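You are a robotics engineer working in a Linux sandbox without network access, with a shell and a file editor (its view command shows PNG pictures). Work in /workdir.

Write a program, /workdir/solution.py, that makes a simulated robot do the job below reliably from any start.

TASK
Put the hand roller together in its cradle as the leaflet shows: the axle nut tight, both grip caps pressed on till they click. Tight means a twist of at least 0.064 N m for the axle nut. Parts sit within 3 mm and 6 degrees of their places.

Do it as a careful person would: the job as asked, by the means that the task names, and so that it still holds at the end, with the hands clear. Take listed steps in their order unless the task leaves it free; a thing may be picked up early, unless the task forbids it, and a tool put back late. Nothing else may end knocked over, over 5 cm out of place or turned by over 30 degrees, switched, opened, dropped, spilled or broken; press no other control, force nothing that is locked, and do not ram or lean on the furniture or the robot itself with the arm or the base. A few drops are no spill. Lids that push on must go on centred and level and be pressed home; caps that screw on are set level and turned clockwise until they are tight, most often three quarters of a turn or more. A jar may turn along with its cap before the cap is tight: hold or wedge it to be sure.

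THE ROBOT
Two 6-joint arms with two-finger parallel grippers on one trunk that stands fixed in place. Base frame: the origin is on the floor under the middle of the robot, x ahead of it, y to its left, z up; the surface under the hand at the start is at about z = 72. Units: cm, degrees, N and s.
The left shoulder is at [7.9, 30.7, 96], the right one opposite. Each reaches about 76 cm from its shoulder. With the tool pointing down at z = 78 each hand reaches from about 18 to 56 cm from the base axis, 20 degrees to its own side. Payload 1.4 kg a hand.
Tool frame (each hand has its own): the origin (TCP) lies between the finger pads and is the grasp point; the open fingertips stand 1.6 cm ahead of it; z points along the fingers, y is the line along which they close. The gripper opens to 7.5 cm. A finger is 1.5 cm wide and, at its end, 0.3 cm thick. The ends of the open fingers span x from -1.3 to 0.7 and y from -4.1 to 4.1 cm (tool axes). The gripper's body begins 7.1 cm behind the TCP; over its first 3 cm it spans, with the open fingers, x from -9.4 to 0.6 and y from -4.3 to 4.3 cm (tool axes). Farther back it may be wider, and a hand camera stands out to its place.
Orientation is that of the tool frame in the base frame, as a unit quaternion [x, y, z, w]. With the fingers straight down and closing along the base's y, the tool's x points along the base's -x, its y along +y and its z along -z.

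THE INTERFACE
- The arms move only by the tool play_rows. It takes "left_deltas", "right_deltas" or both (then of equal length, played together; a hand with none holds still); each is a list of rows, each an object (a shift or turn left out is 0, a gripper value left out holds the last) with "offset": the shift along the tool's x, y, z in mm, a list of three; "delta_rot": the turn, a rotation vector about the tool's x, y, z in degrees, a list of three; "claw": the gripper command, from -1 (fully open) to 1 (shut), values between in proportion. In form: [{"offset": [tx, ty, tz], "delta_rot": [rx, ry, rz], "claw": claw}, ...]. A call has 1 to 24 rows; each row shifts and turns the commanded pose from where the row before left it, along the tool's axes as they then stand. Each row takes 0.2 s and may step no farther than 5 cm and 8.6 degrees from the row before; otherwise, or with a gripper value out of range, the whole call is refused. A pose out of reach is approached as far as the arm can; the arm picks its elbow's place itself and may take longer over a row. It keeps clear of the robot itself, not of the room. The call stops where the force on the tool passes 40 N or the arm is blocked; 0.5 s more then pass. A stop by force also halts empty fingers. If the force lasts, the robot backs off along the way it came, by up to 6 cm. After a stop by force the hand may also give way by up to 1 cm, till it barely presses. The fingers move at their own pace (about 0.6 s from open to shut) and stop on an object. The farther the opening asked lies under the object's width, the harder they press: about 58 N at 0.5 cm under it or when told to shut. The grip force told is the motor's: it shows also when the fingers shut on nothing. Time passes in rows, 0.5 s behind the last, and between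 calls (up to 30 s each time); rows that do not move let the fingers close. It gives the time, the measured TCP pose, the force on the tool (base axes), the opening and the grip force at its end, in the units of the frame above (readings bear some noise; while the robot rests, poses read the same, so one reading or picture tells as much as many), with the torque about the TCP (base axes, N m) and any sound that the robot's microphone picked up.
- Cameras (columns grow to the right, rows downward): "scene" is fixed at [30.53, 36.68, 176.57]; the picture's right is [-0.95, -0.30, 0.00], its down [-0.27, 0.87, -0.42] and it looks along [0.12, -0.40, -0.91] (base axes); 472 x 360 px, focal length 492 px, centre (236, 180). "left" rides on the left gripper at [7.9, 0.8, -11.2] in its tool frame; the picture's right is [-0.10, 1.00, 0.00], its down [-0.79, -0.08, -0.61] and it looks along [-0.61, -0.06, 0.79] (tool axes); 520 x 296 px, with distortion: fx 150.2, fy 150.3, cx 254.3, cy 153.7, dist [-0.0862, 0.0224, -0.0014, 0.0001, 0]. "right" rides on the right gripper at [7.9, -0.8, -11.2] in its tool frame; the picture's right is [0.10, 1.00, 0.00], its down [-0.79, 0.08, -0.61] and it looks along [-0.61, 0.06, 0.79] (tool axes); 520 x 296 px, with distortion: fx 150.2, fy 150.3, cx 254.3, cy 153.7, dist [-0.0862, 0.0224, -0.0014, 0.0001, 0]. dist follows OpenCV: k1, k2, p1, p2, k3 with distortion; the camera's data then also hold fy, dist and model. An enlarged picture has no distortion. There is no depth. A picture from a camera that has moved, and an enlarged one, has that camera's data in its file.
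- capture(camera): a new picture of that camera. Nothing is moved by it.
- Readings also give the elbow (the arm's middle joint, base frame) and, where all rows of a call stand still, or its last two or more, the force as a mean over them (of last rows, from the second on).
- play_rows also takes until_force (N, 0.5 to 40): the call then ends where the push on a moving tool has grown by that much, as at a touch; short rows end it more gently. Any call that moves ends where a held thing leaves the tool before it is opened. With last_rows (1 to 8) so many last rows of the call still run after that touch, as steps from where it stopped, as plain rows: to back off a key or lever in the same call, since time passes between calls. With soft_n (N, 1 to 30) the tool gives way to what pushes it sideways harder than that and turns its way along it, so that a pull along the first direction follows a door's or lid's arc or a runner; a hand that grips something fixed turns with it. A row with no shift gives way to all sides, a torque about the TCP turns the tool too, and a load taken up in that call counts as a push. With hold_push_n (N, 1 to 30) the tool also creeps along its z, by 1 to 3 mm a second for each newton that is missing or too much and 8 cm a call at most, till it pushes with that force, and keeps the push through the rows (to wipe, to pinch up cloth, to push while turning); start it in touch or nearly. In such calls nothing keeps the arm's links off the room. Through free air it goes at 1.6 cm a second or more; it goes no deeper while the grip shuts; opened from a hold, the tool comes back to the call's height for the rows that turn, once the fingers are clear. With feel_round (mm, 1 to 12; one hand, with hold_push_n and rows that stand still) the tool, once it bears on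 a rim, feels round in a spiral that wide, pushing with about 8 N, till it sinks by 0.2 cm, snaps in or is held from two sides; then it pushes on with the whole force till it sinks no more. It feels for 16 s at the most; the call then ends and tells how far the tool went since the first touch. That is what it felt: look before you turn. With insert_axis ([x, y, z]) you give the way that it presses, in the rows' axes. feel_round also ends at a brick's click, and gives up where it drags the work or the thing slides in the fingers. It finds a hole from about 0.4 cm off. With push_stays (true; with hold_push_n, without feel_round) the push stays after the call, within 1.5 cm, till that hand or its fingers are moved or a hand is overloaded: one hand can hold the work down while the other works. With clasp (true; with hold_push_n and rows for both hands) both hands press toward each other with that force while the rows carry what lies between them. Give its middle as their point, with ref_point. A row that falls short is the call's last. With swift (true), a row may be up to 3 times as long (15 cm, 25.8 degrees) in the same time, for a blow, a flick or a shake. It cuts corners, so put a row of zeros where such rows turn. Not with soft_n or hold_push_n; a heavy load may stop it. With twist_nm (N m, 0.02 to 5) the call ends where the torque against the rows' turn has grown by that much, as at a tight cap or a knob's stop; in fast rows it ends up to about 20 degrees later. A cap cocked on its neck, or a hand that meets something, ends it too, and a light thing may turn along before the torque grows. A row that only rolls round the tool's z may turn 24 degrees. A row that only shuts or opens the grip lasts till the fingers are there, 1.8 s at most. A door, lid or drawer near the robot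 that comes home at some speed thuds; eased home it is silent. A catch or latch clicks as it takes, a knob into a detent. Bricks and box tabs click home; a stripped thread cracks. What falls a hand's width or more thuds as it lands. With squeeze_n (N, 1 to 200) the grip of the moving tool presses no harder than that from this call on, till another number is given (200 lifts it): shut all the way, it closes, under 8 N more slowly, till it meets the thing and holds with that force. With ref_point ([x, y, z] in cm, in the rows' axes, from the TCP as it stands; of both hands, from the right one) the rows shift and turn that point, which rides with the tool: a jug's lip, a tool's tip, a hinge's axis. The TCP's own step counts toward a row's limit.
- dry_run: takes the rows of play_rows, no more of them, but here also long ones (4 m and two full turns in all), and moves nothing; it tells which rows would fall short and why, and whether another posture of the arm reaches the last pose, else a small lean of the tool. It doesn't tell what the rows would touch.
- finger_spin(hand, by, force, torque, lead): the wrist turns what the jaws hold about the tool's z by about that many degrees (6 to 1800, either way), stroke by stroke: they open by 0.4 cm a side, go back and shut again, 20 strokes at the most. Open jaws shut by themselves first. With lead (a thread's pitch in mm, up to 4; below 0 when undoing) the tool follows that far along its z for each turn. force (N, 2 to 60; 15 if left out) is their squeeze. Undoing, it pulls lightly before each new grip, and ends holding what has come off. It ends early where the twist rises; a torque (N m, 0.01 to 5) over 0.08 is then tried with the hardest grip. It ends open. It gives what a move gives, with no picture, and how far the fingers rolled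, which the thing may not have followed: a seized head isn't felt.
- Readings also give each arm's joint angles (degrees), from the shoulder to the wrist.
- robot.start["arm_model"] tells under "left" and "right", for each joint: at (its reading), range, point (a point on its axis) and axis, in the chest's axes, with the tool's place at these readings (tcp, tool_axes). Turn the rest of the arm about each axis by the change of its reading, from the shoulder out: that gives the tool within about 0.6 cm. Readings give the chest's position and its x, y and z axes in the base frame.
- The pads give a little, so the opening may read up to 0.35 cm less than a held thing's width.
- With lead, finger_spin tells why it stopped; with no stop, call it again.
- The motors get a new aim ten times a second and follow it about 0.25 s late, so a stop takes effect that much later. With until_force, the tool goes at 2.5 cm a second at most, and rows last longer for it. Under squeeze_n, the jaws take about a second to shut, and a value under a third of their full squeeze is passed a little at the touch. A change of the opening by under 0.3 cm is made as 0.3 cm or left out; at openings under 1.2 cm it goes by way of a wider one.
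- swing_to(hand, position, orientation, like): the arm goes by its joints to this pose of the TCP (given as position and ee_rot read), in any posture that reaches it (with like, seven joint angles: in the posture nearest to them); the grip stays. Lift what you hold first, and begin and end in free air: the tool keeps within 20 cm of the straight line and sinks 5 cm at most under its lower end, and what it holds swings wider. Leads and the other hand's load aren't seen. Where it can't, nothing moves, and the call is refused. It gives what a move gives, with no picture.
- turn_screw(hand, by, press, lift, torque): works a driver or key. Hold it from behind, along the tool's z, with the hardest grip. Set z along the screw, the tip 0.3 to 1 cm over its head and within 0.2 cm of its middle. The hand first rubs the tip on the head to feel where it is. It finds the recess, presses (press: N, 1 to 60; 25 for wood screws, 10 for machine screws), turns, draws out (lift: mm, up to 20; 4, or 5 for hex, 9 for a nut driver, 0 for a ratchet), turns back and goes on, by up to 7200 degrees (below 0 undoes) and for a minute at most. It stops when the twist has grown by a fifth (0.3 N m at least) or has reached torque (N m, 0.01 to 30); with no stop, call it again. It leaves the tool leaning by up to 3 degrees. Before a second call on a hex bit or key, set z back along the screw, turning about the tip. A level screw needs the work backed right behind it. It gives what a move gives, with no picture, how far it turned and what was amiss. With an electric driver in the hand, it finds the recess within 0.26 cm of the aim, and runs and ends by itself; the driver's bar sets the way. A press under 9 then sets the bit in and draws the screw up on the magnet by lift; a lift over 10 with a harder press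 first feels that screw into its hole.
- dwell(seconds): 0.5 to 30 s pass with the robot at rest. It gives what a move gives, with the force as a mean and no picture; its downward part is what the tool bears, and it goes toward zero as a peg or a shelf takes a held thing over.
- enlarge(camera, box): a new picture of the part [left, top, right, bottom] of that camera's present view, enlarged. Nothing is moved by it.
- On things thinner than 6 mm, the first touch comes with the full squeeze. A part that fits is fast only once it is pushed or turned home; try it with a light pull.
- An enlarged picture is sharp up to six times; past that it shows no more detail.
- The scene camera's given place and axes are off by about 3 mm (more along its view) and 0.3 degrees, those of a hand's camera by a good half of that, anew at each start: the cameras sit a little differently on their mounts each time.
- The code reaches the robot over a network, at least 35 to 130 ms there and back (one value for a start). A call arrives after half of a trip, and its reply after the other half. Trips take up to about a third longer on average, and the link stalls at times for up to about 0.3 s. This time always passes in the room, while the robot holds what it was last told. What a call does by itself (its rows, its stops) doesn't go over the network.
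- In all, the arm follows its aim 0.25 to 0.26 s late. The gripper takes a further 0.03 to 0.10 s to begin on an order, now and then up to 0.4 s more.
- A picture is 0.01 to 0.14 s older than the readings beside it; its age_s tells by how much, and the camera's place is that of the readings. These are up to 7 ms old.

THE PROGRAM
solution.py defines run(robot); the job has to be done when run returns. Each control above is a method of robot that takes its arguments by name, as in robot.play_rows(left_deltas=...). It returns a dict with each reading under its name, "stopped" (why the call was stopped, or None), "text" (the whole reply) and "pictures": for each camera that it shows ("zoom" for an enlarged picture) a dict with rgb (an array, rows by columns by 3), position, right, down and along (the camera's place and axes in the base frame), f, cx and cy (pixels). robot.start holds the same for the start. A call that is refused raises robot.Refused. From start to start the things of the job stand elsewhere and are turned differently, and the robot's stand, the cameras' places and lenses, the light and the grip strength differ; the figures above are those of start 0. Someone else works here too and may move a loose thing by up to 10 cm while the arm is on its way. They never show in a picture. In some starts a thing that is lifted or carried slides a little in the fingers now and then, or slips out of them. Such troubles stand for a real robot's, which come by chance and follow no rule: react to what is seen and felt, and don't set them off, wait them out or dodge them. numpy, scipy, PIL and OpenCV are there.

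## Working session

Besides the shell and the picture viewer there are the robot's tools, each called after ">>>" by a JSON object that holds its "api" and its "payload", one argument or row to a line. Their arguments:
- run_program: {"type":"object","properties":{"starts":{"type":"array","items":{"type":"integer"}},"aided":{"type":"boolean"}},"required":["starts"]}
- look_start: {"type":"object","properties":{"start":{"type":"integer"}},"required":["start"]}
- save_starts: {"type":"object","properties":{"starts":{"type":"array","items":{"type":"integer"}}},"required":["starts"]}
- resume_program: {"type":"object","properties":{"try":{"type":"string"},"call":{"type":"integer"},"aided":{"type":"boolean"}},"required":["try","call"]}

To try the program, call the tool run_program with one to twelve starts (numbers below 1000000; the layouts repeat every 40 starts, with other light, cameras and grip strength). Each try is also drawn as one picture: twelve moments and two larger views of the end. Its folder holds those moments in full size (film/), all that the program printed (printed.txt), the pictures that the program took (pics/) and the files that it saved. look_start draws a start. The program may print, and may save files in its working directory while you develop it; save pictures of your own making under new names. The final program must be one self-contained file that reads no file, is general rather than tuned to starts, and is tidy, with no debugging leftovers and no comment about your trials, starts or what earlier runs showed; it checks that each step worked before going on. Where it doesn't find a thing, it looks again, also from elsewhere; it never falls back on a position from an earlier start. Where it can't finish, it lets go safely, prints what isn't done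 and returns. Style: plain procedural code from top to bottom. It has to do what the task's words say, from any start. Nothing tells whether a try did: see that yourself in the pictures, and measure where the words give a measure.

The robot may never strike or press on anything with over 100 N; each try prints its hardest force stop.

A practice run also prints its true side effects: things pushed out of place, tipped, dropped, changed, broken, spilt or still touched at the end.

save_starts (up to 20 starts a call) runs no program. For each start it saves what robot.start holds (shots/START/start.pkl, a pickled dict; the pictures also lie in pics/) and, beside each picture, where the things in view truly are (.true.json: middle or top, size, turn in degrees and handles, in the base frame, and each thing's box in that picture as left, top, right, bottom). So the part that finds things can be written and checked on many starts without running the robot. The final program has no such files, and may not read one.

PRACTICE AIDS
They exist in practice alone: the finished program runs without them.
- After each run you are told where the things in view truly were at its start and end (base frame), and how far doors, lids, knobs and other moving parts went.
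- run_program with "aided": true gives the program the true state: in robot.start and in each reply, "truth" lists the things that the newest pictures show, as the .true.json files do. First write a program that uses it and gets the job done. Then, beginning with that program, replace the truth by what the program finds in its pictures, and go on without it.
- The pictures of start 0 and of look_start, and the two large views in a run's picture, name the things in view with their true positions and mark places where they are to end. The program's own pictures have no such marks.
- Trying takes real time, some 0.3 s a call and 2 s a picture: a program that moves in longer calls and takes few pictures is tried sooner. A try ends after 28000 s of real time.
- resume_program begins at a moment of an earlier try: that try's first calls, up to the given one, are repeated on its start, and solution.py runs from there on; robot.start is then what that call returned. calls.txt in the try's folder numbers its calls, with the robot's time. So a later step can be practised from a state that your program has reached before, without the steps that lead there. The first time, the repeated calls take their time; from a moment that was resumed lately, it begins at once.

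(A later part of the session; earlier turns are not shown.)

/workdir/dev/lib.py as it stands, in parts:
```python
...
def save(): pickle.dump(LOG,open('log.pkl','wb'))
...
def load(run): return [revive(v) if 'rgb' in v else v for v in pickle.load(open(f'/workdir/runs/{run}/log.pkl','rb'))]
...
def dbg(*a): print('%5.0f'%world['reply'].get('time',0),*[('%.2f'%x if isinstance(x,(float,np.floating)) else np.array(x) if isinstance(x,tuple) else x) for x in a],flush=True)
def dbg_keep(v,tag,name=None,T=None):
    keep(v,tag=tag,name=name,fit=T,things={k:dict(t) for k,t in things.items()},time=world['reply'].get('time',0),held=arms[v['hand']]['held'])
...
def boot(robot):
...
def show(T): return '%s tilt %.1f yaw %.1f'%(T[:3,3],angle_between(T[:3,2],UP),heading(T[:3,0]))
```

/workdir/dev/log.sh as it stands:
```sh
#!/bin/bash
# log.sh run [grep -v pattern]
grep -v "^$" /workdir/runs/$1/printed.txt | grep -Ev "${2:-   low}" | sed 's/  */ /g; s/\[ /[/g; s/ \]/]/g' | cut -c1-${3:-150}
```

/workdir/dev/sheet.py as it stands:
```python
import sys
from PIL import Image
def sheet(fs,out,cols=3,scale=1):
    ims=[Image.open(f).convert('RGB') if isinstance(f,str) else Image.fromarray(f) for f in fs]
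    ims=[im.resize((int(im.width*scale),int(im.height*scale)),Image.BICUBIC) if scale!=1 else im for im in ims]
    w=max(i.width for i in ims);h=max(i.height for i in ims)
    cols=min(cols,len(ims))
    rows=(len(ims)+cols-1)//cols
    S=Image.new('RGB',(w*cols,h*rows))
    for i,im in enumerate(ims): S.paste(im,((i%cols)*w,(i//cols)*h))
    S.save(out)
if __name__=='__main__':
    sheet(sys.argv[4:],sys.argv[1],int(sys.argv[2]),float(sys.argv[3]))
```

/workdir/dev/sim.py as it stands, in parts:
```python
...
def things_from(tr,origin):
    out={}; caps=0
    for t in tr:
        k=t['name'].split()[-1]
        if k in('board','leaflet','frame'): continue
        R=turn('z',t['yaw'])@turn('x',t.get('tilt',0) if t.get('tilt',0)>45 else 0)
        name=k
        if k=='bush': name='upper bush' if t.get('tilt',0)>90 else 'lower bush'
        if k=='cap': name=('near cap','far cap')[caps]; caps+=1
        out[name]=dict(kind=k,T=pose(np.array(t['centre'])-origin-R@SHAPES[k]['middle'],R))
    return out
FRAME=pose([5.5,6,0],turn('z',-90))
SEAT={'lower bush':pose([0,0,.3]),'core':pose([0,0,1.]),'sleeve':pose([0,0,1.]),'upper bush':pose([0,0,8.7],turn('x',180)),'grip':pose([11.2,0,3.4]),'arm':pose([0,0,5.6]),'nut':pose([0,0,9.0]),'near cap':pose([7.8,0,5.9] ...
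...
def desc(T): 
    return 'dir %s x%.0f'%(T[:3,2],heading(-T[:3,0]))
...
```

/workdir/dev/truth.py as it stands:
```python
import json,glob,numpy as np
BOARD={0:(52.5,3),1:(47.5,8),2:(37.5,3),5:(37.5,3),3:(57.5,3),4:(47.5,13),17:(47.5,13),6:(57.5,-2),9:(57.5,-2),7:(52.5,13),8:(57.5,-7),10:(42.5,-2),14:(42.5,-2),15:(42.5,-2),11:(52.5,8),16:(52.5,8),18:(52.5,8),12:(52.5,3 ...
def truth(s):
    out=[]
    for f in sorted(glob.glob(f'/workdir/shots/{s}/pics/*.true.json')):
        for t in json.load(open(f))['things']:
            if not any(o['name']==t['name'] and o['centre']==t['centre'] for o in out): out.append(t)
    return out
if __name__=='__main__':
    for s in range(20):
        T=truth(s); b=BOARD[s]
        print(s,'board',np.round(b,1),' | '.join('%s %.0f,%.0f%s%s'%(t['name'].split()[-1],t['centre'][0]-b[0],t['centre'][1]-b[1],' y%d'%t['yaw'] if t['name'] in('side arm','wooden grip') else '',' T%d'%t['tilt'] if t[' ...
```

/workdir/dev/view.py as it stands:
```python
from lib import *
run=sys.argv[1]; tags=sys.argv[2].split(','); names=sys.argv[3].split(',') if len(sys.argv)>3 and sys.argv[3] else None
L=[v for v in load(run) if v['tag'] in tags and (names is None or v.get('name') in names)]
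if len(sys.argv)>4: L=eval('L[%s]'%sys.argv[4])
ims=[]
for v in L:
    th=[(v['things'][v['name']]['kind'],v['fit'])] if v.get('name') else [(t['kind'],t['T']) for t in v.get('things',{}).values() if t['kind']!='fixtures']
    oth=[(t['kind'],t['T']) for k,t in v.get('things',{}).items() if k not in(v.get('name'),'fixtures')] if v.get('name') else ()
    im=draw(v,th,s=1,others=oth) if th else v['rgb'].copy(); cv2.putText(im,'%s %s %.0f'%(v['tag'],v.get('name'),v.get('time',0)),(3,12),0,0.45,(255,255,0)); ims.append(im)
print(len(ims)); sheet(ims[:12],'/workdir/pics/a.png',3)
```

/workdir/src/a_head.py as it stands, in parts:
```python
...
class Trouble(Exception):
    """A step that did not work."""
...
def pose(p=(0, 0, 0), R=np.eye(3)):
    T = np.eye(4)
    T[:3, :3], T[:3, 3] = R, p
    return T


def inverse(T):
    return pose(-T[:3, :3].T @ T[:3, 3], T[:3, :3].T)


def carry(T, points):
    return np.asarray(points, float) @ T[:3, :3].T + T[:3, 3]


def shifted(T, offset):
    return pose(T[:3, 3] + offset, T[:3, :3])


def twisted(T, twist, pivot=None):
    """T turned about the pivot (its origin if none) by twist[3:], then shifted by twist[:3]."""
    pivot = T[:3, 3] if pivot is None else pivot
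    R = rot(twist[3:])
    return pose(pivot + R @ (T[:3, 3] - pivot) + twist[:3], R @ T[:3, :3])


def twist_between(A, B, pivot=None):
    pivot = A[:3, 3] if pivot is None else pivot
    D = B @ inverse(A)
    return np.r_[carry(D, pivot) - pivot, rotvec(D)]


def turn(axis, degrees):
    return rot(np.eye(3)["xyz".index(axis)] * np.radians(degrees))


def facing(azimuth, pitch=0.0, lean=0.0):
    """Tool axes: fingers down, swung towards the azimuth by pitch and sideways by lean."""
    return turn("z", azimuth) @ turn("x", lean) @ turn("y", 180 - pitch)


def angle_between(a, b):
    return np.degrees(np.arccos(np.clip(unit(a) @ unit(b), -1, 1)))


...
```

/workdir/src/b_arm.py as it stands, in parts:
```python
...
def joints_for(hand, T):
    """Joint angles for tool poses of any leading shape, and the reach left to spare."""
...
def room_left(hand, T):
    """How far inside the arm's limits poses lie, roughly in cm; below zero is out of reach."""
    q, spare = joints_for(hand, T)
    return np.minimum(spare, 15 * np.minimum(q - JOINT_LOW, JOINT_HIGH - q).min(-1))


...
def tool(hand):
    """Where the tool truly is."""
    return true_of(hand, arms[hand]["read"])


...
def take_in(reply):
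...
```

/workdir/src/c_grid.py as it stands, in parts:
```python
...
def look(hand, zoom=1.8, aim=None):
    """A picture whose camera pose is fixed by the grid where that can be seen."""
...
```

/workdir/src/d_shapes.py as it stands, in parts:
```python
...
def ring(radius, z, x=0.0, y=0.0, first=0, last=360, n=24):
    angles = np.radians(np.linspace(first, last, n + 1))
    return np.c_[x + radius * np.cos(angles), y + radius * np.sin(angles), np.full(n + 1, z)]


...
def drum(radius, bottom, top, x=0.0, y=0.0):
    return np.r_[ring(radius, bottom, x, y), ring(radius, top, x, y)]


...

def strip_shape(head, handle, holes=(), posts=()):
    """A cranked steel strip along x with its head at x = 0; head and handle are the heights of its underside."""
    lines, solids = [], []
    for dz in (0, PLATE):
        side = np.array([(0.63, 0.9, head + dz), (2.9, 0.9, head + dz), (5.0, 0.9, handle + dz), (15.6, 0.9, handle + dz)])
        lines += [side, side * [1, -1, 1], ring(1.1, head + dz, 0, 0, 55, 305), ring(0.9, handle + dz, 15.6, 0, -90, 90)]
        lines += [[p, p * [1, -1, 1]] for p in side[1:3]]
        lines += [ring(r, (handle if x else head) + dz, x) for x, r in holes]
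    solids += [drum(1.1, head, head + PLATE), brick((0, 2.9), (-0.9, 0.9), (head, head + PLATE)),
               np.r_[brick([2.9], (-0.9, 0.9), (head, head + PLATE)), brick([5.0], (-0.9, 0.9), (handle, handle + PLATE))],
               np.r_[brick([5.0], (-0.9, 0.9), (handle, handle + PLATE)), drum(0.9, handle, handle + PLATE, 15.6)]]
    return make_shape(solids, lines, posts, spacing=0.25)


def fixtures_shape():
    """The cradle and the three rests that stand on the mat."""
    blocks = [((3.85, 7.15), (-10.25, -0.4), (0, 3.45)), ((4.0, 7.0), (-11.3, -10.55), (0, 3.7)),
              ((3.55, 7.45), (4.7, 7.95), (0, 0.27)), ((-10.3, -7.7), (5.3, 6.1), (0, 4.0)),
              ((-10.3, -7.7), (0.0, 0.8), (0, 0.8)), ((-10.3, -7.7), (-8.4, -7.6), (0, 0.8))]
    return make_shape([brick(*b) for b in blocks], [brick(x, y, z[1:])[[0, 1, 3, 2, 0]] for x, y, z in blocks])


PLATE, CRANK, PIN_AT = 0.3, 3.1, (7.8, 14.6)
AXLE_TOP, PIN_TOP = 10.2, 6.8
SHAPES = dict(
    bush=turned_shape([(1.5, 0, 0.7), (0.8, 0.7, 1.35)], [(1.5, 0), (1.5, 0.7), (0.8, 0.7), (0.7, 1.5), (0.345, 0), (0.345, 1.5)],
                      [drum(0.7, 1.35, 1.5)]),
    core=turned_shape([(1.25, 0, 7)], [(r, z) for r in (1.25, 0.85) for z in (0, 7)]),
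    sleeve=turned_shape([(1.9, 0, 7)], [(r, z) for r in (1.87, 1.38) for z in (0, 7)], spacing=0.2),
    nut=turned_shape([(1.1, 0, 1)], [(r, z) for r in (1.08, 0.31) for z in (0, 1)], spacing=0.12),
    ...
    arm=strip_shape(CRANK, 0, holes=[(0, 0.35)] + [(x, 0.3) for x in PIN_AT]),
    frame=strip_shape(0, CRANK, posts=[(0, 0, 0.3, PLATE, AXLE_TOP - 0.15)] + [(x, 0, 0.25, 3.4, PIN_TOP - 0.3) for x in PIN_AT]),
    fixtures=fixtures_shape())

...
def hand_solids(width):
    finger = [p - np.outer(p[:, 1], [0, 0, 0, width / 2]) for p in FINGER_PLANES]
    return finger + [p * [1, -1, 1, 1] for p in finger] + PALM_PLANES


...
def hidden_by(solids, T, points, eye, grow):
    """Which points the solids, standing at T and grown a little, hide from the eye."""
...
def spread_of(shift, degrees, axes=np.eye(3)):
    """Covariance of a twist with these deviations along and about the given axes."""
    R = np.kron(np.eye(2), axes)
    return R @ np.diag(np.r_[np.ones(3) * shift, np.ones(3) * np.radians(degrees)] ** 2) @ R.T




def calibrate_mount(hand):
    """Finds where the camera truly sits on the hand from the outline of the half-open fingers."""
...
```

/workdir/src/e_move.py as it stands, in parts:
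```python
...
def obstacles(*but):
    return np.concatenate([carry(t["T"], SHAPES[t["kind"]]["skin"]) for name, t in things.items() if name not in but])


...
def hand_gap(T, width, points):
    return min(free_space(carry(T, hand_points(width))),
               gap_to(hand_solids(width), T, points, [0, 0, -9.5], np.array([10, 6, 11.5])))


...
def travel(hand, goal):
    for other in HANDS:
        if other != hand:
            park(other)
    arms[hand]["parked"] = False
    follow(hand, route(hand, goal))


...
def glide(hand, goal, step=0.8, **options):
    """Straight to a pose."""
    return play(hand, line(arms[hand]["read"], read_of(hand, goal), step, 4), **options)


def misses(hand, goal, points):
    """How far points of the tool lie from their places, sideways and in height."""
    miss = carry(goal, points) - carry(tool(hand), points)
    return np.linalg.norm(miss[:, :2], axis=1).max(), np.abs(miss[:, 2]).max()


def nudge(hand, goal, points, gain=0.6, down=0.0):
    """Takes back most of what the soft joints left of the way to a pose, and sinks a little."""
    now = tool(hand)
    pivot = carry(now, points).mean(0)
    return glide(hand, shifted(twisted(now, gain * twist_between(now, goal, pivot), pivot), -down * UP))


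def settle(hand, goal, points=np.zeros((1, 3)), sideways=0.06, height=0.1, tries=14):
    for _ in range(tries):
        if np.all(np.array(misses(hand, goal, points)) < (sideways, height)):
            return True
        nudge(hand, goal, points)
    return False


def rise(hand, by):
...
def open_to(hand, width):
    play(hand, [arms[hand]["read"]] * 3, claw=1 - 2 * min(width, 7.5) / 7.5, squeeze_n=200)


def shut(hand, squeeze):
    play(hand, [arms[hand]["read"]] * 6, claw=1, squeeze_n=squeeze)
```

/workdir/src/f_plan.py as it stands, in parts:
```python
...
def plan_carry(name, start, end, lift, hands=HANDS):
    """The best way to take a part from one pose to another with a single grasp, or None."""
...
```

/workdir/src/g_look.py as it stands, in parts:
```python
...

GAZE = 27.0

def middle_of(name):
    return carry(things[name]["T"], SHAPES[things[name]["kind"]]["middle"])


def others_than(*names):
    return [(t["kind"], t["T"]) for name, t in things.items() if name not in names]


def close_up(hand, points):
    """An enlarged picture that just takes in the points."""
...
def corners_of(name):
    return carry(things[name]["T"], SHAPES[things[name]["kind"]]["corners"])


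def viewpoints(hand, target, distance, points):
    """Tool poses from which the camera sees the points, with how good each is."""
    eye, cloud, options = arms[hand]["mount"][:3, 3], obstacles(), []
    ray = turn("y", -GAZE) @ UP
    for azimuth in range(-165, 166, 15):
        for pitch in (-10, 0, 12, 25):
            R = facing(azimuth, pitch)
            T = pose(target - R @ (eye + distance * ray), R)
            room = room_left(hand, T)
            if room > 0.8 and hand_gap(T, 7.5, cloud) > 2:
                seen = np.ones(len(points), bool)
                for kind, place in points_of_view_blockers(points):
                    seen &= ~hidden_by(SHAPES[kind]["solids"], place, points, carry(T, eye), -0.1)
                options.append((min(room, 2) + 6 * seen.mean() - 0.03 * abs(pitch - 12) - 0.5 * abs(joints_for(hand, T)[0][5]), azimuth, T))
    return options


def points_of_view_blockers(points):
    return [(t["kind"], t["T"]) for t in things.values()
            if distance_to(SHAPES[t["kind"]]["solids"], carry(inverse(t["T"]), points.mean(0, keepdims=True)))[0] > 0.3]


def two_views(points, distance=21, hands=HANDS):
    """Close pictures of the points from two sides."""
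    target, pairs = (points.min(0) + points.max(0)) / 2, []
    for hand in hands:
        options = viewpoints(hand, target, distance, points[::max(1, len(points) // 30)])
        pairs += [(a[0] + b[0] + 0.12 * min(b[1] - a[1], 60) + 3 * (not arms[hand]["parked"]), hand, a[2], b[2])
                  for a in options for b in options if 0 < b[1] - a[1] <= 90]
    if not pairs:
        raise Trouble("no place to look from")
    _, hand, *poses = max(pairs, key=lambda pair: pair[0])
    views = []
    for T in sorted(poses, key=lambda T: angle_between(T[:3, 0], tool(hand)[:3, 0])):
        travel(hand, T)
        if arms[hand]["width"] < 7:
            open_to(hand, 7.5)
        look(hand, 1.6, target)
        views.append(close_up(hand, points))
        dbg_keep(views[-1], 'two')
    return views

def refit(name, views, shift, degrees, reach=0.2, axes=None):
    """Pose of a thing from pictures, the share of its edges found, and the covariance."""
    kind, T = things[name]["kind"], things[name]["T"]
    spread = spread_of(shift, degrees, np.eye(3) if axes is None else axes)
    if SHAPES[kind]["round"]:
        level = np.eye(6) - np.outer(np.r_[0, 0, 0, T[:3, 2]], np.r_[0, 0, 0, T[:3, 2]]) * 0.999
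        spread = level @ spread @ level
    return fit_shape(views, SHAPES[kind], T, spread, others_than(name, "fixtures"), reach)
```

View /workdir/pics/a.png

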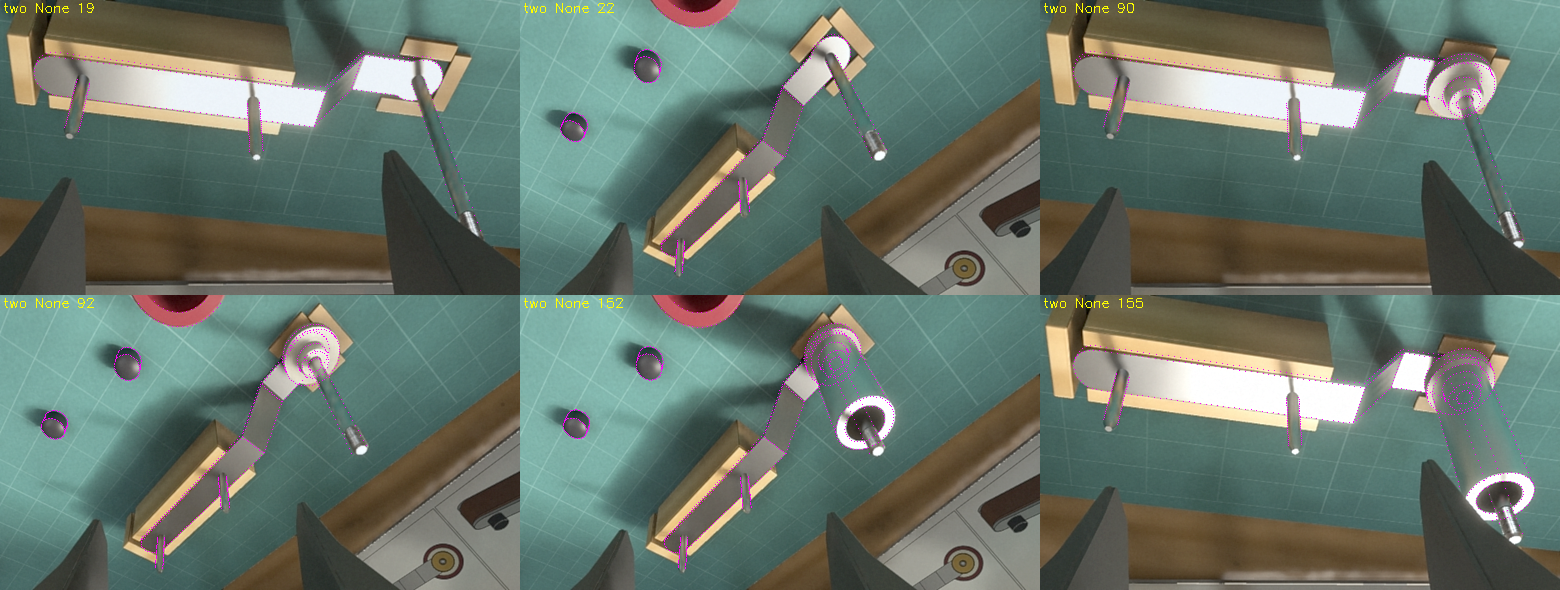

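```bash
cd /workdir; python3 - <<'EOF'
import re
p='src/d_shapes.py'; s=open(p).read()
s=s.replace('''def strip_shape(head, handle, holes=(), posts=()):
    """A cranked steel strip along x with its head at x = 0; head and handle are the heights of its underside."""
    lines, solids = [], []
''','''def strip_shape(head, handle, holes=(), posts=(), tips=()):
    """A cranked steel strip along x with its head at x = 0; head and handle are the heights of its underside."""
    lines, solids = [ring(r, z, x) for x, r, z in tips], []
''')
s=s.replace('''    frame=strip_shape(0, CRANK, posts=[(0, 0, 0.3, PLATE, AXLE_TOP - 0.15)] + [(x, 0, 0.25, 3.4, PIN_TOP - 0.3) for x in PIN_AT]),
''','''    frame=strip_shape(0, CRANK, tips=[(0, 0.2, AXLE_TOP)] + [(x, 0.13, PIN_TOP) for x in PIN_AT],
                      posts=[(0, 0, 0.3, *z) for z in ((PLATE, 8.8), (8.8, AXLE_TOP - 0.15))]
                      + [(x, 0, 0.25, *z) for x in PIN_AT for z in ((3.4, 5.9), (5.9, PIN_TOP - 0.3))]),
''')
s=s.replace('''    return R @ np.diag(np.r_[np.ones(3) * shift, np.ones(3) * np.radians(degrees)] ** 2) @ R.T




''','''    return R @ np.diag(np.r_[np.ones(3) * shift, np.ones(3) * np.radians(degrees)] ** 2) @ R.T


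''')
open(p,'w').write(s)

p='src/g_look.py'; s=open(p).read()
a=s.index('def viewpoints'); b=s.index('def refit')
s=s[:a]+'''def viewpoints(hand, target, distance, points):
    """Tool poses from which the camera sees the points, with how good each is."""
    eye, cloud, options = arms[hand]["mount"][:3, 3], obstacles(), []
    ray = turn("y", -GAZE) @ UP
    for azimuth in range(-165, 166, 15):
        for pitch in (-10, 0, 12, 25, 38):
            R = facing(azimuth, pitch)
            T = pose(target - R @ (eye + distance * ray), R)
            room = room_left(hand, T)
            if room > 0.8 and hand_gap(T, 7.5, cloud) > 2:
                hidden = hidden_by(hand_solids(7.5)[:5], T, points, carry(T, eye), 0.5)
                for kind, place in others_than():
                    hidden |= hidden_by(SHAPES[kind]["solids"], place, points, carry(T, eye), -0.1)
                roll = abs(joints_for(hand, T)[0][5])
                options.append((min(room, 2) - 10 * hidden.mean() - 0.04 * abs(pitch - 18) - 0.5 * roll, azimuth, T))
    return options


def two_views(*subjects, distance=21):
    """Close pictures of each set of points, from two sides."""
    points = np.concatenate([s[np.linspace(0, len(s) - 1, 16).astype(int)] for s in subjects])
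    target, pairs = (points.min(0) + points.max(0)) / 2, []
    for hand in HANDS:
        options = viewpoints(hand, target, distance, points)
        pairs += [(a[0] + b[0] + 0.12 * min(b[1] - a[1], 75) + 3 * (not arms[hand]["parked"]), hand, a[2], b[2])
                  for a in options for b in options if 0 < b[1] - a[1] <= 90]
    if not pairs:
        raise Trouble("no place to look from")
    _, hand, *poses = max(pairs, key=lambda pair: pair[0])
    views = []
    for T in sorted(poses, key=lambda T: angle_between(T[:3, 0], tool(hand)[:3, 0])):
        travel(hand, T)
        if arms[hand]["width"] < 7:
            open_to(hand, 7.5)
        look(hand, 1.6, target)
        views += [close_up(hand, subject) for subject in subjects]
    return views


'''+s[b:]
s=s.replace('GAZE = 27.0','GAZE = 20.0')
open(p,'w').write(s)
EOF
cat > src/h_hands.py <<'EOF'
# ---------------------------------------------------------------- picking up and putting on

SQUEEZE = dict(bush=15, core=20, sleeve=3.5, nut=15, cap=12, grip=40, arm=55)
SEARCH = [(0, 0, 0), (0, 0.07, 0), (0, -0.07, 0), (0.07, 0, 0), (-0.07, 0, 0), (0, 0, 0.07), (0, 0, -0.07), (0, 0, 0),
          (0.08, 0.08, 0), (-0.08, -0.08, 0), (0.08, -0.08, 0), (-0.08, 0.08, 0)]


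def moved_with(name, T, plan):
    """Takes a part's new pose, and moves the planned grasp along."""
    plan["start"] = T @ inverse(things[name]["T"]) @ plan["start"]
    things[name]["T"] = T


def pick_up(name, plan):
    hand, kind = plan["hand"], things[name]["kind"]
    travel(hand, shifted(plan["start"] @ plan["grasp"], 3 * UP))
    open_to(hand, plan["width"] + FINGER_ROOM)
    look(hand, 1.6, middle_of(name))
    view = close_up(hand, corners_of(name))
    T, share, _ = refit(name, [view], (0.2, 0.2, 0.02), (0.5, 0.5, 2), 0.3)
    dbg('hover', name, share, twist_between(things[name]["T"], T) * 10)
    dbg_keep(view, 'hover', name, T)
    if share < 0.5:
        raise Trouble("the %s is not where it was" % name)
    moved_with(name, T, plan)
    goal = plan["start"] @ plan["grasp"]
    for height, sideways in ((1.6, 0.15), (0.5, 0.1), (0, 0.1)):
        glide(hand, shifted(goal, height * UP))
        settle(hand, shifted(goal, height * UP), np.array([[0, 0, 1.2]]), sideways, 0.08 + 0.2 * height)
    dbg('at grasp', twist_between(goal, tool(hand)) * 10, arms[hand]["force"])
    shut(hand, SQUEEZE[kind])
    dbg('shut', arms[hand]["width"], world["reply"][hand + "_grip_force"], arms[hand]["force"])
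    look(hand, 1.6, middle_of(name))
    things[name]["T"] = plan["start"]
    view = close_up(hand, corners_of(name))
    T, share, _ = refit(name, [view], (0.15, 0.15, 0.015), (0.5, 0.5, 2), 0.25)
    dbg('in fingers', share, twist_between(things[name]["T"], T) * 10, (inverse(tool(hand)) @ T)[:3, 3])
    dbg_keep(view, 'shut', name, T)
    arms[hand].update(held=name, hold=inverse(tool(hand)) @ T, held_width=arms[hand]["width"])
    rise(hand, 3)
    check_hold(hand)


def check_hold(hand):
    """Looks whether the part is still in the fingers, and follows it if it has slid."""
    arm = arms[hand]
    name = arm["held"]
    if arm["width"] < arm["held_width"] - 0.6:
        raise Trouble("the %s has slipped out of the fingers" % name)
    now, was = tool(hand), tool(hand) @ arm["hold"]
    things[name]["T"] = was
    view, fits = close_up(hand, corners_of(name)), []
    for slide, swing in [(0, 0), (0.2, 0), (0.4, 0), (0.1, 6), (0.1, -6), (0.3, 12), (0.3, -12)]:
        things[name]["T"] = twisted(was, np.r_[-slide * UP, np.radians(swing) * now[:3, 1]], carry(now, [0, 0, 1]))
        fits.append(refit(name, [view], (0.1, 0.03, 0.1), (0.5, 3, 0.5), 0.25, now[:3, :3]))
        if fits[-1][1] > 0.8:
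            break
    T, share, _ = max(fits, key=lambda fit: fit[1])
    change = twist_between(was, T, carry(was, SHAPES[things[name]["kind"]]["middle"]))
    dbg('hold', len(fits), share, change[:3] @ now[:3, :3] * 10, np.degrees(change[3:] @ now[:3, :3]), arm["width"])
    dbg_keep(view, 'hold', name, T)
    if share < 0.4:
        raise Trouble("the %s has shifted too far in the fingers" % name)
    if np.linalg.norm(change[:3]) > 0.05 or np.linalg.norm(change[3:]) > 0.02:
        arm["hold"] = inverse(now) @ T
    things[name]["T"] = now @ arm["hold"]


def height_over(hand, goal, points):
    return (carry(tool(hand), points) - carry(goal, points))[:, 2].mean()


def lower(hand, goal, points, to, step):
    """Sinks along the vertical through a pose to a height over it; tells whether it got there without catching."""
    lag = 0.0
    for _ in range(60):
        height = height_over(hand, goal, points)
        if height < to + 0.06:
            return True
        down = np.clip(height - to, 0.12, step if lag < 0.45 else 0.2)
        nudge(hand, shifted(goal, height * UP), points, 0.35, down)
        lag = max(0.0, lag + down - height + height_over(hand, goal, points))
        dbg('   low %.2f lag %.2f' % (height_over(hand, goal, points), lag), (carry(tool(hand), points) - carry(goal, points))[:, :2].ravel() * 10, arms[hand]["force"])
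        if lag > 0.8 or arms[hand]["force"][2] > 6:
            break
    return False


def line_up(hand, goal, points, within):
    for _ in range(3):
        settle(hand, goal, points, within, 0.15)
        look(hand, 1.6)
        if misses(hand, goal, points)[0] < within + 0.02:
            break
    dbg('lined up', misses(hand, goal, points))


def feed(hand, seat, holes, gates, stop):
    """Lowers the held part over its posts: lines up before each gate, and backs off where it catches."""
    arm, middle = arms[hand], carry(seat, holes).mean(0)
    span = np.linalg.norm(carry(seat, holes)[0] - middle)
    level = min(gates[0][0] + 0.3, height_over(hand, seat @ inverse(arm["hold"]), carry(arm["hold"], holes)))
    for x, y, swing in SEARCH:
        goal = twisted(seat, np.r_[x, y, 0, 0, 0, swing / max(span, 3)], middle) @ inverse(arm["hold"])
        points = carry(arm["hold"], holes)
        while True:
            lower(hand, goal, points, level + 0.1, 0.6)
            line_up(hand, shifted(goal, level * UP), points, min(gates, key=lambda gate: abs(gate[0] - level))[1])
            below = max([gate + 0.3 for gate, _ in gates if gate + 0.3 < level - 0.5] + [stop])
            if not (lower(hand, goal, points, max(level - 0.7, below), 0.2) and lower(hand, goal, points, below, 0.6)):
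                break
            if below == stop:
                return
            level = below
        level = height_over(hand, goal, points) + 0.25
        if level < stop + 0.45:
            return
        dbg('caught at', level - 0.25)
        glide(hand, shifted(tool(hand), 0.9 * UP))
        check_hold(hand)
    raise Trouble("the %s does not go on" % arm["held"])


def put_on(hand, seat, holes, gates, stop):
    travel(hand, shifted(seat @ inverse(arms[hand]["hold"]), (gates[0][0] + 1.6) * UP))
    look(hand, 1.6)
    check_hold(hand)
    feed(hand, seat, holes, gates, stop)


def let_go(hand, lift):
    arm = arms[hand]
    things[arm["held"]]["T"] = tool(hand) @ arm["hold"]
    open_to(hand, arm["held_width"] + 1.0)
    arm["held"] = None
    rise(hand, lift)
EOF
cat >> dev/lib.py <<'EOF'
class Counted:
    def __init__(s,robot,n=0): s._r=robot; s.n=n
    def __getattr__(s,k):
        f=getattr(s._r,k)
        if k in('start','Refused'): return f
        def g(*a,**kw):
            r=f(*a,**kw); s.n+=1; return r
        return g
def checkpoint(tag):
    n=world['robot'].n
    pickle.dump(({k:v for k,v in world.items() if k not in('robot','reply','views')},arms,things),open('state_%d.pkl'%n,'wb')); dbg('CHECKPOINT',tag,n)
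def restore(robot,run,n):
    w,a,t=pickle.load(open('/workdir/runs/%s/state_%d.pkl'%(run,n),'rb'))
    world.update(w); arms.update(a); things.update(t); world['robot']=Counted(robot,n); world['reply']={}
    take_in(robot.start)
EOF
cat > solution.py <<'EOF'
import sys; sys.path.insert(0,'/workdir/dev')
from sim import *
import os,traceback
START=int(os.getcwd().split('start')[-1])
HOLES={'lower bush':[(0,0,0)],'core':[(0,0,0)],'sleeve':[(0,0,0)],'upper bush':[(0,0,1.5)],'grip':[(-3.4,0,0),(3.4,0,0)],'arm':[(0,0,3.1),(7.8,0,0),(14.6,0,0)],'nut':[(0,0,0)],'near cap':[(0,0,0)],'far cap':[(0,0,0)]}
GATES={'lower bush':[(9.9,.05),(8.5,.05)],'core':[(9.2,.2),(0.8,.06)],'sleeve':[(9.2,.3),(7.0,.05)],'upper bush':[(3.0,.05),(1.5,.05)],'grip':[(3.4,.06)],'arm':[(1.5,.07)],'nut':[(1.2,.05)]}
def inspect(name):
    F=things['frame']['T']
    tips=[carry(F,drum(0.6,z-0.5,z+0.3,x)) for x,z in ((0,AXLE_TOP),(7.8,PIN_TOP),(14.6,PIN_TOP))]
    views=two_views(corners_of('frame'),*tips,distance=22)
    T,share,cov=refit('frame',views,0.1,0.5); dbg('frame',share,show(T),carry(T,[0,0,10.2]),carry(T,[7.8,0,6.8]),carry(T,[14.6,0,6.8]))
    for v in views: dbg_keep(v,'two','frame',T)
    things['frame']['T']=T
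    if name:
        T,share,cov=refit(name,views[::4],0.2,2,0.3); dbg('seated',name,share,show(inverse(things['frame']['T'])@T)); things[name]['T']=T
        if share<0.5: raise Trouble('not seated')
def main(robot):
    boot(Counted(robot))
    things.update(things_from(truth(START%40),np.r_[BOARD[START%40],72.6])); things['frame']=dict(kind='frame',T=FRAME); things['fixtures']=dict(kind='fixtures',T=np.eye(4))
    inspect(None)
    for n in list(SEAT)[:6]:
        checkpoint(n)
        stop=2.4 if n=='lower bush' else 0.1
        p=plan_carry(n,things[n]['T'],shifted(things['frame']['T']@SEAT[n],stop*UP),GATES[n][0][0]+1.6-stop)
        dbg('PLAN',n,p['hand'],desc(p['start']@p['grasp']),desc(p['end']@p['grasp']))
        pick_up(n,p)
        seat=shifted(p['end'],-stop*UP)
        holes=carry(inverse(seat)@things['frame']['T']@SEAT[n],HOLES[n])
        put_on(p['hand'],seat,holes,GATES[n],stop)
        let_go(p['hand'],max(2.5,11.5-tool(p['hand'])[2,3]))
        things[n]['T']=seat
        inspect(n)
    checkpoint('nut')
def run(robot):
    try: main(robot)
    except Exception: traceback.print_exc(file=sys.stdout)
    save(); print('\n'*40)
EOF
cd dev; python3 -c "import lib"; python3 truth.py | cut -c1-230
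```

```text
0 board [52.5  3. ] bush 1,3 | core -12,18 | sleeve -5,-6 | bush 4,24 T180 | grip -2,-24 y-63 | arm -14,7 y-117 | nut -12,-36 | cap -12,-17 | cap -4,-32
1 board [47.5  8. ] bush 4,16 | core -15,6 | sleeve -4,6 | bush 4,24 T180 | grip -5,-27 y99 | arm -16,-11 y-76 | nut -2,-36 | cap -4,-7 | cap -2,-1
2 board [37.5  3. ] bush -14,20 | core -10,-2 | sleeve -11,12 | bush 4,24 T180 | grip -2,6 y143 | arm 2,34 y35 | nut -16,-15 | cap 0,-15 | cap -2,-22 | leaflet 33,7
3 board [57.5  3. ] bush -6,32 | core -3,19 | sleeve -3,-4 | bush 4,24 T180 | grip -5,-35 y135 | arm -16,5 y94 | nut -11,-13
4 board [47.5 13. ] bush 3,11 | core 2,32 | sleeve -2,16 | bush 4,24 T180 | grip 2,-30 y-32 | arm -8,3 y39 T6 | nut 2,6 | cap 1,-10 | cap -13,-22
5 board [37.5  3. ] bush -3,3 | core 2,16 | sleeve -7,33 | bush 4,24 T180 | grip -12,-18 y-68 | arm -7,15 y-126 | nut 4,-35 | cap -7,-32 | cap -0,-28 | leaflet 32,-3
6 board [57.5 -2. ] bush -5,32 | core -14,18 | sleeve -12,28 | bush 4,24 T180 | grip -17,-14 y99 T14 | arm -9,1 y135 T7 | nut -6,-12
7 board [52.5 13. ] bush -8,22 | core -13,24 | sleeve -4,-2 | bush 4,24 T180 | grip -15,-14 y-148 | arm -9,7 y8 | nut -1,-22 | cap 2,1 | cap -13,-21
8 board [57.5 -7. ] bush 2,-15 | core -2,34 | sleeve -2,18 | grip -12,-15 y-30 | arm -7,0 y13 T5 | nut -17,15 T22 | cap -8,-32 | cap -3,-10
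9 board [57.5 -2. ] bush -14,16 | core -14,11 | sleeve -13,1 | bush 4,24 T180 | grip 1,-34 y-30 | arm -4,-1 y-110 T5 | nut -7,-35 | cap -14,-27 | cap -11,-23
10 board [42.5 -2. ] bush -16,-11 | core -16,19 | sleeve -7,-5 | bush 4,24 T180 | grip -0,-5 y73 | arm -6,11 y100 | nut -7,-33 | cap -13,-7 | cap -12,-24
11 board [52.5  8. ] bush -3,8 | core -14,6 | sleeve -8,31 | bush 4,24 T180 | grip -11,-28 y-8 | arm -20,-5 y89 T90 | nut 2,-29
12 board [52.5  3. ] bush -1,23 | core -7,28 | sleeve -14,3 | bush 4,24 T180 | grip -12,-20 y86 | arm -7,-4 y-16 | nut -7,2 | cap -4,-18 | cap -17,-22
13 board [47.5 -7. ] bush -17,-7 T19 | core 0,12 | sleeve 2,33 | bush 4,24 T180 | grip -0,-12 y-114 | arm -8,-8 y80 | nut -0,-2 | cap 4,10 | cap -3,-23
14 board [42.5 -2. ] bush 3,12 | core -15,-3 | sleeve -8,13 | bush 4,24 T180 | grip -14,-14 y-7 | arm -9,-1 y-90 | nut 1,-10 | cap -19,-25 T180 | cap 1,-4
15 board [42.5 -2. ] bush -3,-13 | core -16,-5 | sleeve 3,34 | bush 4,24 T180 | grip 4,-24 y-82 | arm -4,12 y-91 | nut -1,-32 | cap -1,-27 | cap -14,5
16 board [52.5  8. ] bush -7,28 | core -1,-6 | sleeve -13,20 | bush 4,24 T180 | grip 0,-25 y37 | arm -1,6 y-80 | nut -15,-1 | cap -13,-31
17 board [47.5 13. ] bush -17,14 T20 | core -13,7 | sleeve -1,-10 | bush 4,24 T180 | grip -4,-24 y89 | arm -5,29 y-97 | nut -15,-27 | cap -11,-35 | cap -17,-4 T87
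18 board [52.5  8. ] bush -16,-8 | core -2,28 | sleeve -12,32 | bush 4,24 T180 | grip -6,-35 y-133 | arm -6,8 y117 | nut -14,-21 | cap -14,-2
19 board [52.5  3. ] bush -16,-6 | core -6,31 | sleeve -13,11 | bush 4,24 T180 | grip -13,-19 y125 | arm -2,7 y-87 | nut -3,1 | cap -2,-8 | cap -16,-0
```

>>> {"api": "run_program", "payload": {
  "starts": [1,10,0],
  "aided": true
}}

```text
start 1: the program ran to its end; ended at 34 s after 28 calls; force stops 0; side effects: none; picture: runs/014_start1/film.png
truly, at the start (base frame, cm): nylon bush middle [51.7, 24.2, 73.3], turned 124.0 degrees; roller core middle [32.5, 14.5, 76.1], turned -86.0 degrees; rubber sleeve middle [44.0, 13.7, 76.1], turned -171.0 degrees; nylon bush middle [51.0, 32.0, 73.3], turned 90.0 degrees; wooden grip middle [42.4, -18.8, 73.7], turned 99.0 degrees; side arm middle [31.3, -3.3, 74.3], turned -76.0 degrees; axle nut middle [45.3, -28.3, 73.1], turned 90.0 degrees; grip cap middle [43.5, 1.1, 73.2], turned 73.0 degrees; grip cap middle [45.2, 7.2, 73.2], turned 141.0 degrees; project board middle [47.5, 8.0, 74.3], turned -90.0 degrees; roller frame middle [53.0, 6.3, 77.7], turned -90.0 degrees
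truly, at the end (base frame, cm): nylon bush middle [45.7, 18.4, 73.3], turned 121.0 degrees; roller core middle [32.5, 14.5, 76.1], turned -86.0 degrees; rubber sleeve middle [44.0, 13.7, 76.1], turned -171.0 degrees; nylon bush middle [51.0, 32.0, 73.3], turned 90.0 degrees; wooden grip middle [42.4, -18.8, 73.7], turned 99.0 degrees; side arm middle [31.3, -3.3, 74.3], turned -76.0 degrees; axle nut middle [45.3, -28.3, 73.1], turned 90.0 degrees; grip cap middle [43.5, 1.1, 73.2], turned 73.0 degrees; grip cap middle [45.2, 7.2, 73.2], turned 141.0 degrees; roller frame middle [53.0, 6.3, 77.7], turned -90.0 degrees; project board middle [47.5, 8.0, 74.3], turned -90.0 degrees; hand roller leaflet middle [78.3, 19.2, 85.3], turned -81.0 degrees
    5 mount True [ 0.09  1.13 -1.22]
   10 mount True [ 0.61 -0.19  0.23]
origin [47.5   8.33 72.6 ]
   23 frame 0.83 [5.48 5.96 0.01] tilt 0.1 yaw -90.0 [ 5.47  5.98 10.21] [ 5.48 -1.82  6.82] [ 5.49 -8.62  6.83]
   23 CHECKPOINT lower bush 23
   23 PLAN lower bush left dir [-0.06 -0.12 -0.99] x64 dir [ 0.   -0.13 -0.99] x90
   34 hover lower bush 0.10 [-0.52  0.81  0.    0.   -0.   -0.  ]
Traceback (most recent call last):
  File "solution.py", line 35, in run
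    try: main(robot)
         ~~~~^^^^^^^
  File "solution.py", line 26, in main
    pick_up(n,p)
    ~~~~~~~^^^^^
  File "/workdir/src/h_hands.py", line 24, in pick_up
    raise Trouble("the %s is not where it was" % name)
lib.Trouble: the lower bush is not where it was

start 10: the program ran to its end; ended at 11 s after 10 calls; force stops 0; side effects: none; picture: runs/014_start10/film.png
truly, at the start (base frame, cm): nylon bush middle [26.9, -12.7, 73.3], turned 176.0 degrees; roller core middle [26.1, 16.7, 76.1], turned -127.0 degrees; rubber sleeve middle [35.5, -7.3, 76.1], turned -88.0 degrees; nylon bush middle [46.0, 22.0, 73.3], turned 90.0 degrees; wooden grip middle [42.0, -7.1, 73.7], turned 73.0 degrees; side arm middle [36.8, 8.8, 74.3], turned 100.0 degrees; axle nut middle [35.3, -35.1, 73.1], turned -65.0 degrees; grip cap middle [29.7, -8.8, 73.2], turned 140.0 degrees; grip cap middle [30.0, -26.2, 73.2], turned 178.0 degrees; project board middle [42.5, -2.0, 74.3], turned -90.0 degrees; roller frame middle [48.0, -3.7, 77.7], turned -90.0 degrees
truly, at the end (base frame, cm): nylon bush middle [26.9, -12.7, 73.3], turned 176.0 degrees; roller core middle [26.1, 16.7, 76.1], turned -127.0 degrees; rubber sleeve middle [35.5, -7.3, 76.1], turned -88.0 degrees; nylon bush middle [46.0, 22.0, 73.3], turned 90.0 degrees; wooden grip middle [42.0, -7.1, 73.7], turned 73.0 degrees; side arm middle [36.8, 8.8, 74.3], turned 100.0 degrees; axle nut middle [35.3, -35.1, 73.1], turned -65.0 degrees; grip cap middle [29.7, -8.8, 73.2], turned 140.0 degrees; grip cap middle [30.0, -26.2, 73.2], turned 178.0 degrees; roller frame middle [48.0, -3.7, 77.7], turned -90.0 degrees; project board middle [42.5, -2.0, 74.3], turned -90.0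 degrees; hand roller leaflet middle [75.5, 6.2, 85.3], turned -82.0 degrees
    4 mount True [-1.61 -2.34  0.41]
    9 mount True [ 1.46 -0.24 -1.41]
Traceback (most recent call last):
  File "solution.py", line 35, in run
    try: main(robot)
         ~~~~^^^^^^^
  File "solution.py", line 18, in main
    boot(Counted(robot))
    ~~~~^^^^^^^^^^^^^^^^
  File "/workdir/dev/lib.py", line 48, in boot
    learn_from(v,grid_fit(v,shifted(T,-np.r_[m,0]),np.diag([1.]*3+[.03]*3)**2)); keep(v,tag='boot')
    ~~~~~~~~~~^^^^^^^^^^^^^^^^^^^^^^^^^^^^^^^^^^^^^^^^^^^^^^^^^^^^^^^^^^^^^^^^^
  File "/workdir/src/c_grid.py", line 157, in learn_from
    noise = fit[1] + np.diag([0.005] * 3 + [0.0002] * 3) ** 2
            ~~~^^^
TypeError: 'NoneType' object is not subscriptable

start 0: the program ran to its end; ended at 224 s after 281 calls; force stops 0; side effects: br bush0 is still touched; picture: runs/014_start0/film.png
truly, at the start (base frame, cm): nylon bush middle [53.5, 6.0, 73.3], turned 41.0 degrees; roller core middle [40.7, 21.5, 76.1], turned 45.0 degrees; rubber sleeve middle [47.7, -2.5, 76.1], turned 124.0 degrees; nylon bush middle [56.0, 27.0, 73.3], turned 90.0 degrees; wooden grip middle [50.3, -21.5, 73.7], turned -63.0 degrees; side arm middle [38.5, 9.7, 74.3], turned -117.0 degrees; axle nut middle [40.7, -32.5, 73.1], turned 5.0 degrees; grip cap middle [40.9, -14.3, 73.2], turned 121.0 degrees; grip cap middle [48.6, -29.5, 73.2], turned -132.0 degrees; project board middle [52.5, 3.0, 74.3], turned -90.0 degrees; roller frame middle [58.0, 1.3, 77.7], turned -90.0 degrees
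truly, at the end (base frame, cm): nylon bush middle [58.1, 9.1, 82.2], turned 0.0 degrees; roller core middle [40.7, 21.5, 76.1], turned 45.0 degrees; rubber sleeve middle [47.7, -2.5, 76.1], turned 124.0 degrees; nylon bush middle [56.0, 27.0, 73.3], turned 90.0 degrees; wooden grip middle [50.3, -21.5, 73.7], turned -63.0 degrees; side arm middle [38.6, 9.7, 74.3], turned -117.0 degrees; axle nut middle [40.7, -32.5, 73.1], turned 5.0 degrees; grip cap middle [40.9, -14.3, 73.2], turned 121.0 degrees; grip cap middle [48.6, -29.5, 73.2], turned -132.0 degrees; roller frame middle [58.0, 1.3, 77.7], turned -90.0 degrees; project board middle [52.5, 3.0, 74.3], turned -90.0 degrees; hand roller leaflet middle [84.8, -7.2, 85.3], turned -90.0 degrees
.2] [-7.8  3.1  1.9]
  174 caught at 8.52
  176 hold 1 0.93 [ 0.04  0.04 -0.13] [-0.04  0.2   0.02] 2.93
  177 lined up [0.06 0.1 ]
  178    low 8.60 lag 0.13 [-0.62 -0.68] [-0.5  1.4  2. ]
  179    low 8.53 lag 0.26 [ 1.14 -1.03] [ 3.8 -1.4  2.1]
  180    low 8.47 lag 0.40 [ 0.35 -0.99] [-12.3   5.2   0.8]
  181    low 8.50 lag 0.63 [ 0.32 -0.79] [-1.2  0.1  2.6]
  182    low 8.49 lag 0.82 [ 0.9  -0.73] [-3.1  0.5  2.2]
  182 caught at 8.49
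  183 hold 1 0.93 [-0.01  0.05 -0.32] [ 0.01  1.13 -0.01] 2.93
  192 lined up [0.04 0.13]
  193    low 8.81 lag 0.15 [-0.27  0.43] [ 8.9 -3.2  0.2]
  194    low 8.69 lag 0.22 [0.33 0.31] [0.6 0.5 0.7]
  194    low 8.63 lag 0.37 [-0.07  0.33] [-4.3  2.2 -0.5]
  195    low 8.50 lag 0.44 [0.16 0.21] [-2.1  1.4  1.4]
  196    low 8.49 lag 0.63 [0.31 0.12] [-1.3  0.9  2.8]
  197    low 8.56 lag 0.90 [ 1.72 -0.24] [ 9.9 -3.   2.2]
  197 caught at 8.56
  198 hold 1 0.95 [-0.02  0.05 -0.36] [-0.01  0.82  0.01] 2.93
  204 lined up [0.05 0.  ]
  205    low 8.64 lag 0.02 [-0.03 -0.88] [11.2 -3.5 -0.4]
  206    low 8.50 lag 0.08 [ 0.48 -0.91] [0.9 0.  0.8]
  207    low 8.50 lag 0.28 [ 1.03 -0.72] [ 2.3 -1.2  1.7]
  208    low 8.51 lag 0.49 [ 1.14 -0.93] [ 4.6 -2.1  3.5]
  209    low 8.50 lag 0.68 [ 1.27 -0.64] [ 4.1 -1.9  2.9]
  209    low 8.46 lag 0.84 [ 1.39 -0.75] [ 2.2 -0.9  3.8]
  209 caught at 8.46
  210 hold 1 0.91 [-0.01  0.05 -0.39] [-0.07  0.87  0.05] 2.93
  217 lined up [0.05 0.1 ]
  218    low 8.74 lag 0.13 [-0.66  0.53] [ 3.3 -2.3 -0.2]
  219    low 8.71 lag 0.30 [-0.57  0.46] [ 0.6 -0.5 -0.1]
  220    low 8.68 lag 0.47 [-0.22  0.08] [0.6 0.1 0.6]
  221    low 8.63 lag 0.62 [-0.01 -0.01] [ 0.7 -0.2  2.9]
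  221    low 8.44 lag 0.63 [ 0.21 -0.35] [-0.4 -0.1  1.6]
  222    low 8.38 lag 0.77 [ 0.84 -0.17] [-0.7  0.5  2. ]
  223    low 8.42 lag 1.01 [ 1.85 -0.36] [ 2.2 -0.7  1.9]
  223 caught at 8.42
  224 hold 1 0.92 [-0.05  0.05 -0.42] [0.  0.8 0. ] 2.93
Traceback (most recent call last):
  File "solution.py", line 35, in run
    try: main(robot)
         ~~~~^^^^^^^
  File "solution.py", line 29, in main
    put_on(p['hand'],seat,holes,GATES[n],stop)
    ~~~~~~^^^^^^^^^^^^^^^^^^^^^^^^^^^^^^^^^^^^
  File "/workdir/src/h_hands.py", line 128, in put_on
    feed(hand, seat, holes, gates, stop)
    ~~~~^^^^^^^^^^^^^^^^^^^^^^^^^^^^^^^^
  File "/workdir/src/h_hands.py", line 121, in feed
    raise Trouble("the %s does not go on" % arm["held"])
lib.Trouble: the lower bush does not go on
```

```bash
cd /workdir; dev/log.sh 014_start0 XXXX | awk '$1>=20 && $1<=175' | awk '/low /{printf "%s|%s,%s,%s ", $3,$6,$7,$10; next}{print}' | cut -c1-330; cd dev; python3 view.py 014_start0 shut,hold "" 0:6
```

```text
 24 frame 0.77 [5.55 5.97 -0.03] tilt 0.5 yaw -90.1 [5.47 6. 10.17] [5.49 -1.81 6.8] [5.47 -8.61 6.82]
 24 CHECKPOINT lower bush 23
 24 PLAN lower bush left dir [0.47 0.18 -0.87] x21 dir [0.48 -0.17 -0.86] x-20
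 33 hover lower bush 0.89 [-0.01 -0.18 0.38 0.02 -0.08 -0.]
 43 at grasp [0.35 0.02 -0.45 -0.01 -0.03 0.01] [1.4 -0.3 0.4]
 46 shut 2.93 15.30 [0.5 -0.9 0.3]
 46 in fingers 0.89 [-0.51 1.27 0.25 -0.01 -0. -0.] [0.48 -0.01 1.7]
 49 hold 1 0.87 [0.37 0.03 -0.67] [-0.09 0.2 0.05] 2.93
 53 hold 1 0.86 [-0.01 0. 0.09] [-0.1 0.25 0.06] 2.93
11.68|[-0.69,-1.07],-0.9] 11.35|[-0.76,-1.34],0.4] 10.42|[-1.19,-1.11],0.] 10.40|[-0.94,-0.9],-0.1] 10.39|[-0.44,-0.4],0.6] 10.33|[0.78,-0.58],0.8]  59 lined up [0.06 0.1]
10.05|[0.17,-0.65],1.4] 9.91|[0.71,-0.86],1.6] 9.94|[3.89,-0.83],1.3] 9.90|[3.82,-0.79],0.6] 9.89|[3.83,-0.63],3.7] 9.91|[3.23,-0.45],1.1]  64 caught at 9.91
 65 hold 1 0.89 [-0.03 -0.01 -0.] [-0.06 0.65 0.04] 2.93
 73 lined up [0.04 0.06]
9.99|[-0.59,-0.09],-0.1] 9.88|[-0.3,0.2],-0.8] 9.89|[0.54,0.02],-1.2] 9.96|[1.33,-0.46],1.] 9.89|[3.22,-1.3],0.8] 9.85|[1.38,-0.05],0.8]  78 caught at 9.85
 79 hold 1 0.90 [-0.06 0. -0.01] [-0.09 0.98 0.05] 2.93
 101 lined up [0.03 0.07]
10.17|[0.55,-0.31],1.3] 10.18|[1.05,-0.46],0.2] 10.03|[1.52,-0.24],0.6] 9.95|[1.52,-0.48],0.9] 9.88|[1.56,-0.81],0.2] 9.87|[1.63,-0.68],0.6]  106 caught at 9.87
 107 hold 1 0.90 [-0.05 0. -0.04] [-0.1 1. 0.06] 2.93
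 111 lined up [0.04 0.12]
9.80|[-1.75,0.4],-1.4] 9.67|[-1.45,1.04],-0.1] 9.69|[-1.13,1.04],-0.4] 9.72|[0.62,0.56],1.7] 9.48|[0.68,0.56],0.9] 9.36|[0.56,0.45],0.6] 8.82|[1.36,0.78],-0.2]  123 lined up [0.06 0.07]
8.88|[-0.01,0.07],0.] 8.81|[-0.36,0.22],0.3] 8.72|[-0.26,-0.08],0.8] 8.61|[-0.05,-0.53],0.1] 8.55|[0.33,-0.62],1.1] 8.53|[0.87,-0.75],2.2]  128 caught at 8.53
 129 hold 1 0.92 [-0.19 -0.01 0.15] [-0.04 1.3 0.03] 2.93
 134 lined up [0.05 0.1]
8.69|[-0.62,-0.03],-0.4] 8.61|[-0.67,0.41],-0.1] 8.66|[-0.18,-0.44],-0.9] 8.74|[1.18,-0.57],-0.6] 8.71|[1.18,-0.57],0.]  138 caught at 8.71
 139 hold 1 0.95 [0.12 0.04 -0.25] [-0.04 -0.05 0.02] 2.93
 141 lined up [0. 0.1]
9.19|[0.85,0.21],2.] 9.05|[0.48,-0.19],0.4] 8.95|[0.4,-0.23],1.2] 8.84|[1.85,0.77],-0.6] 8.53|[1.11,-0.01],1.7] 8.48|[1.96,-0.18],1.4] 8.49|[2.18,-0.19],3.5]  147 caught at 8.49
 148 hold 1 0.91 [0.05 0.04 -0.16] [-0.06 -0.02 0.04] 2.93
 159 lined up [0.07 0.11]
8.67|[-0.28,0.47],-0.7] 8.62|[0.26,0.12],1.] 8.47|[0.54,0.09],1.] 8.46|[1.87,-0.1],2.3] 8.45|[0.82,-1.07],3.9]  163 caught at 8.45
 164 hold 1 0.95 [0.05 0.05 -0.11] [-0.01 0.29 0.01] 2.93
 170 lined up [0.06 0.12]
8.81|[0.83,0.04],0.7] 8.59|[0.33,0.29],0.7] 8.49|[1.35,0.46],0.5] 8.54|[1.51,0.33],2.9] 8.60|[2.29,-0.49],3.6] 8.52|[1.8,-0.2],1.9]  174 caught at 8.52
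6
```

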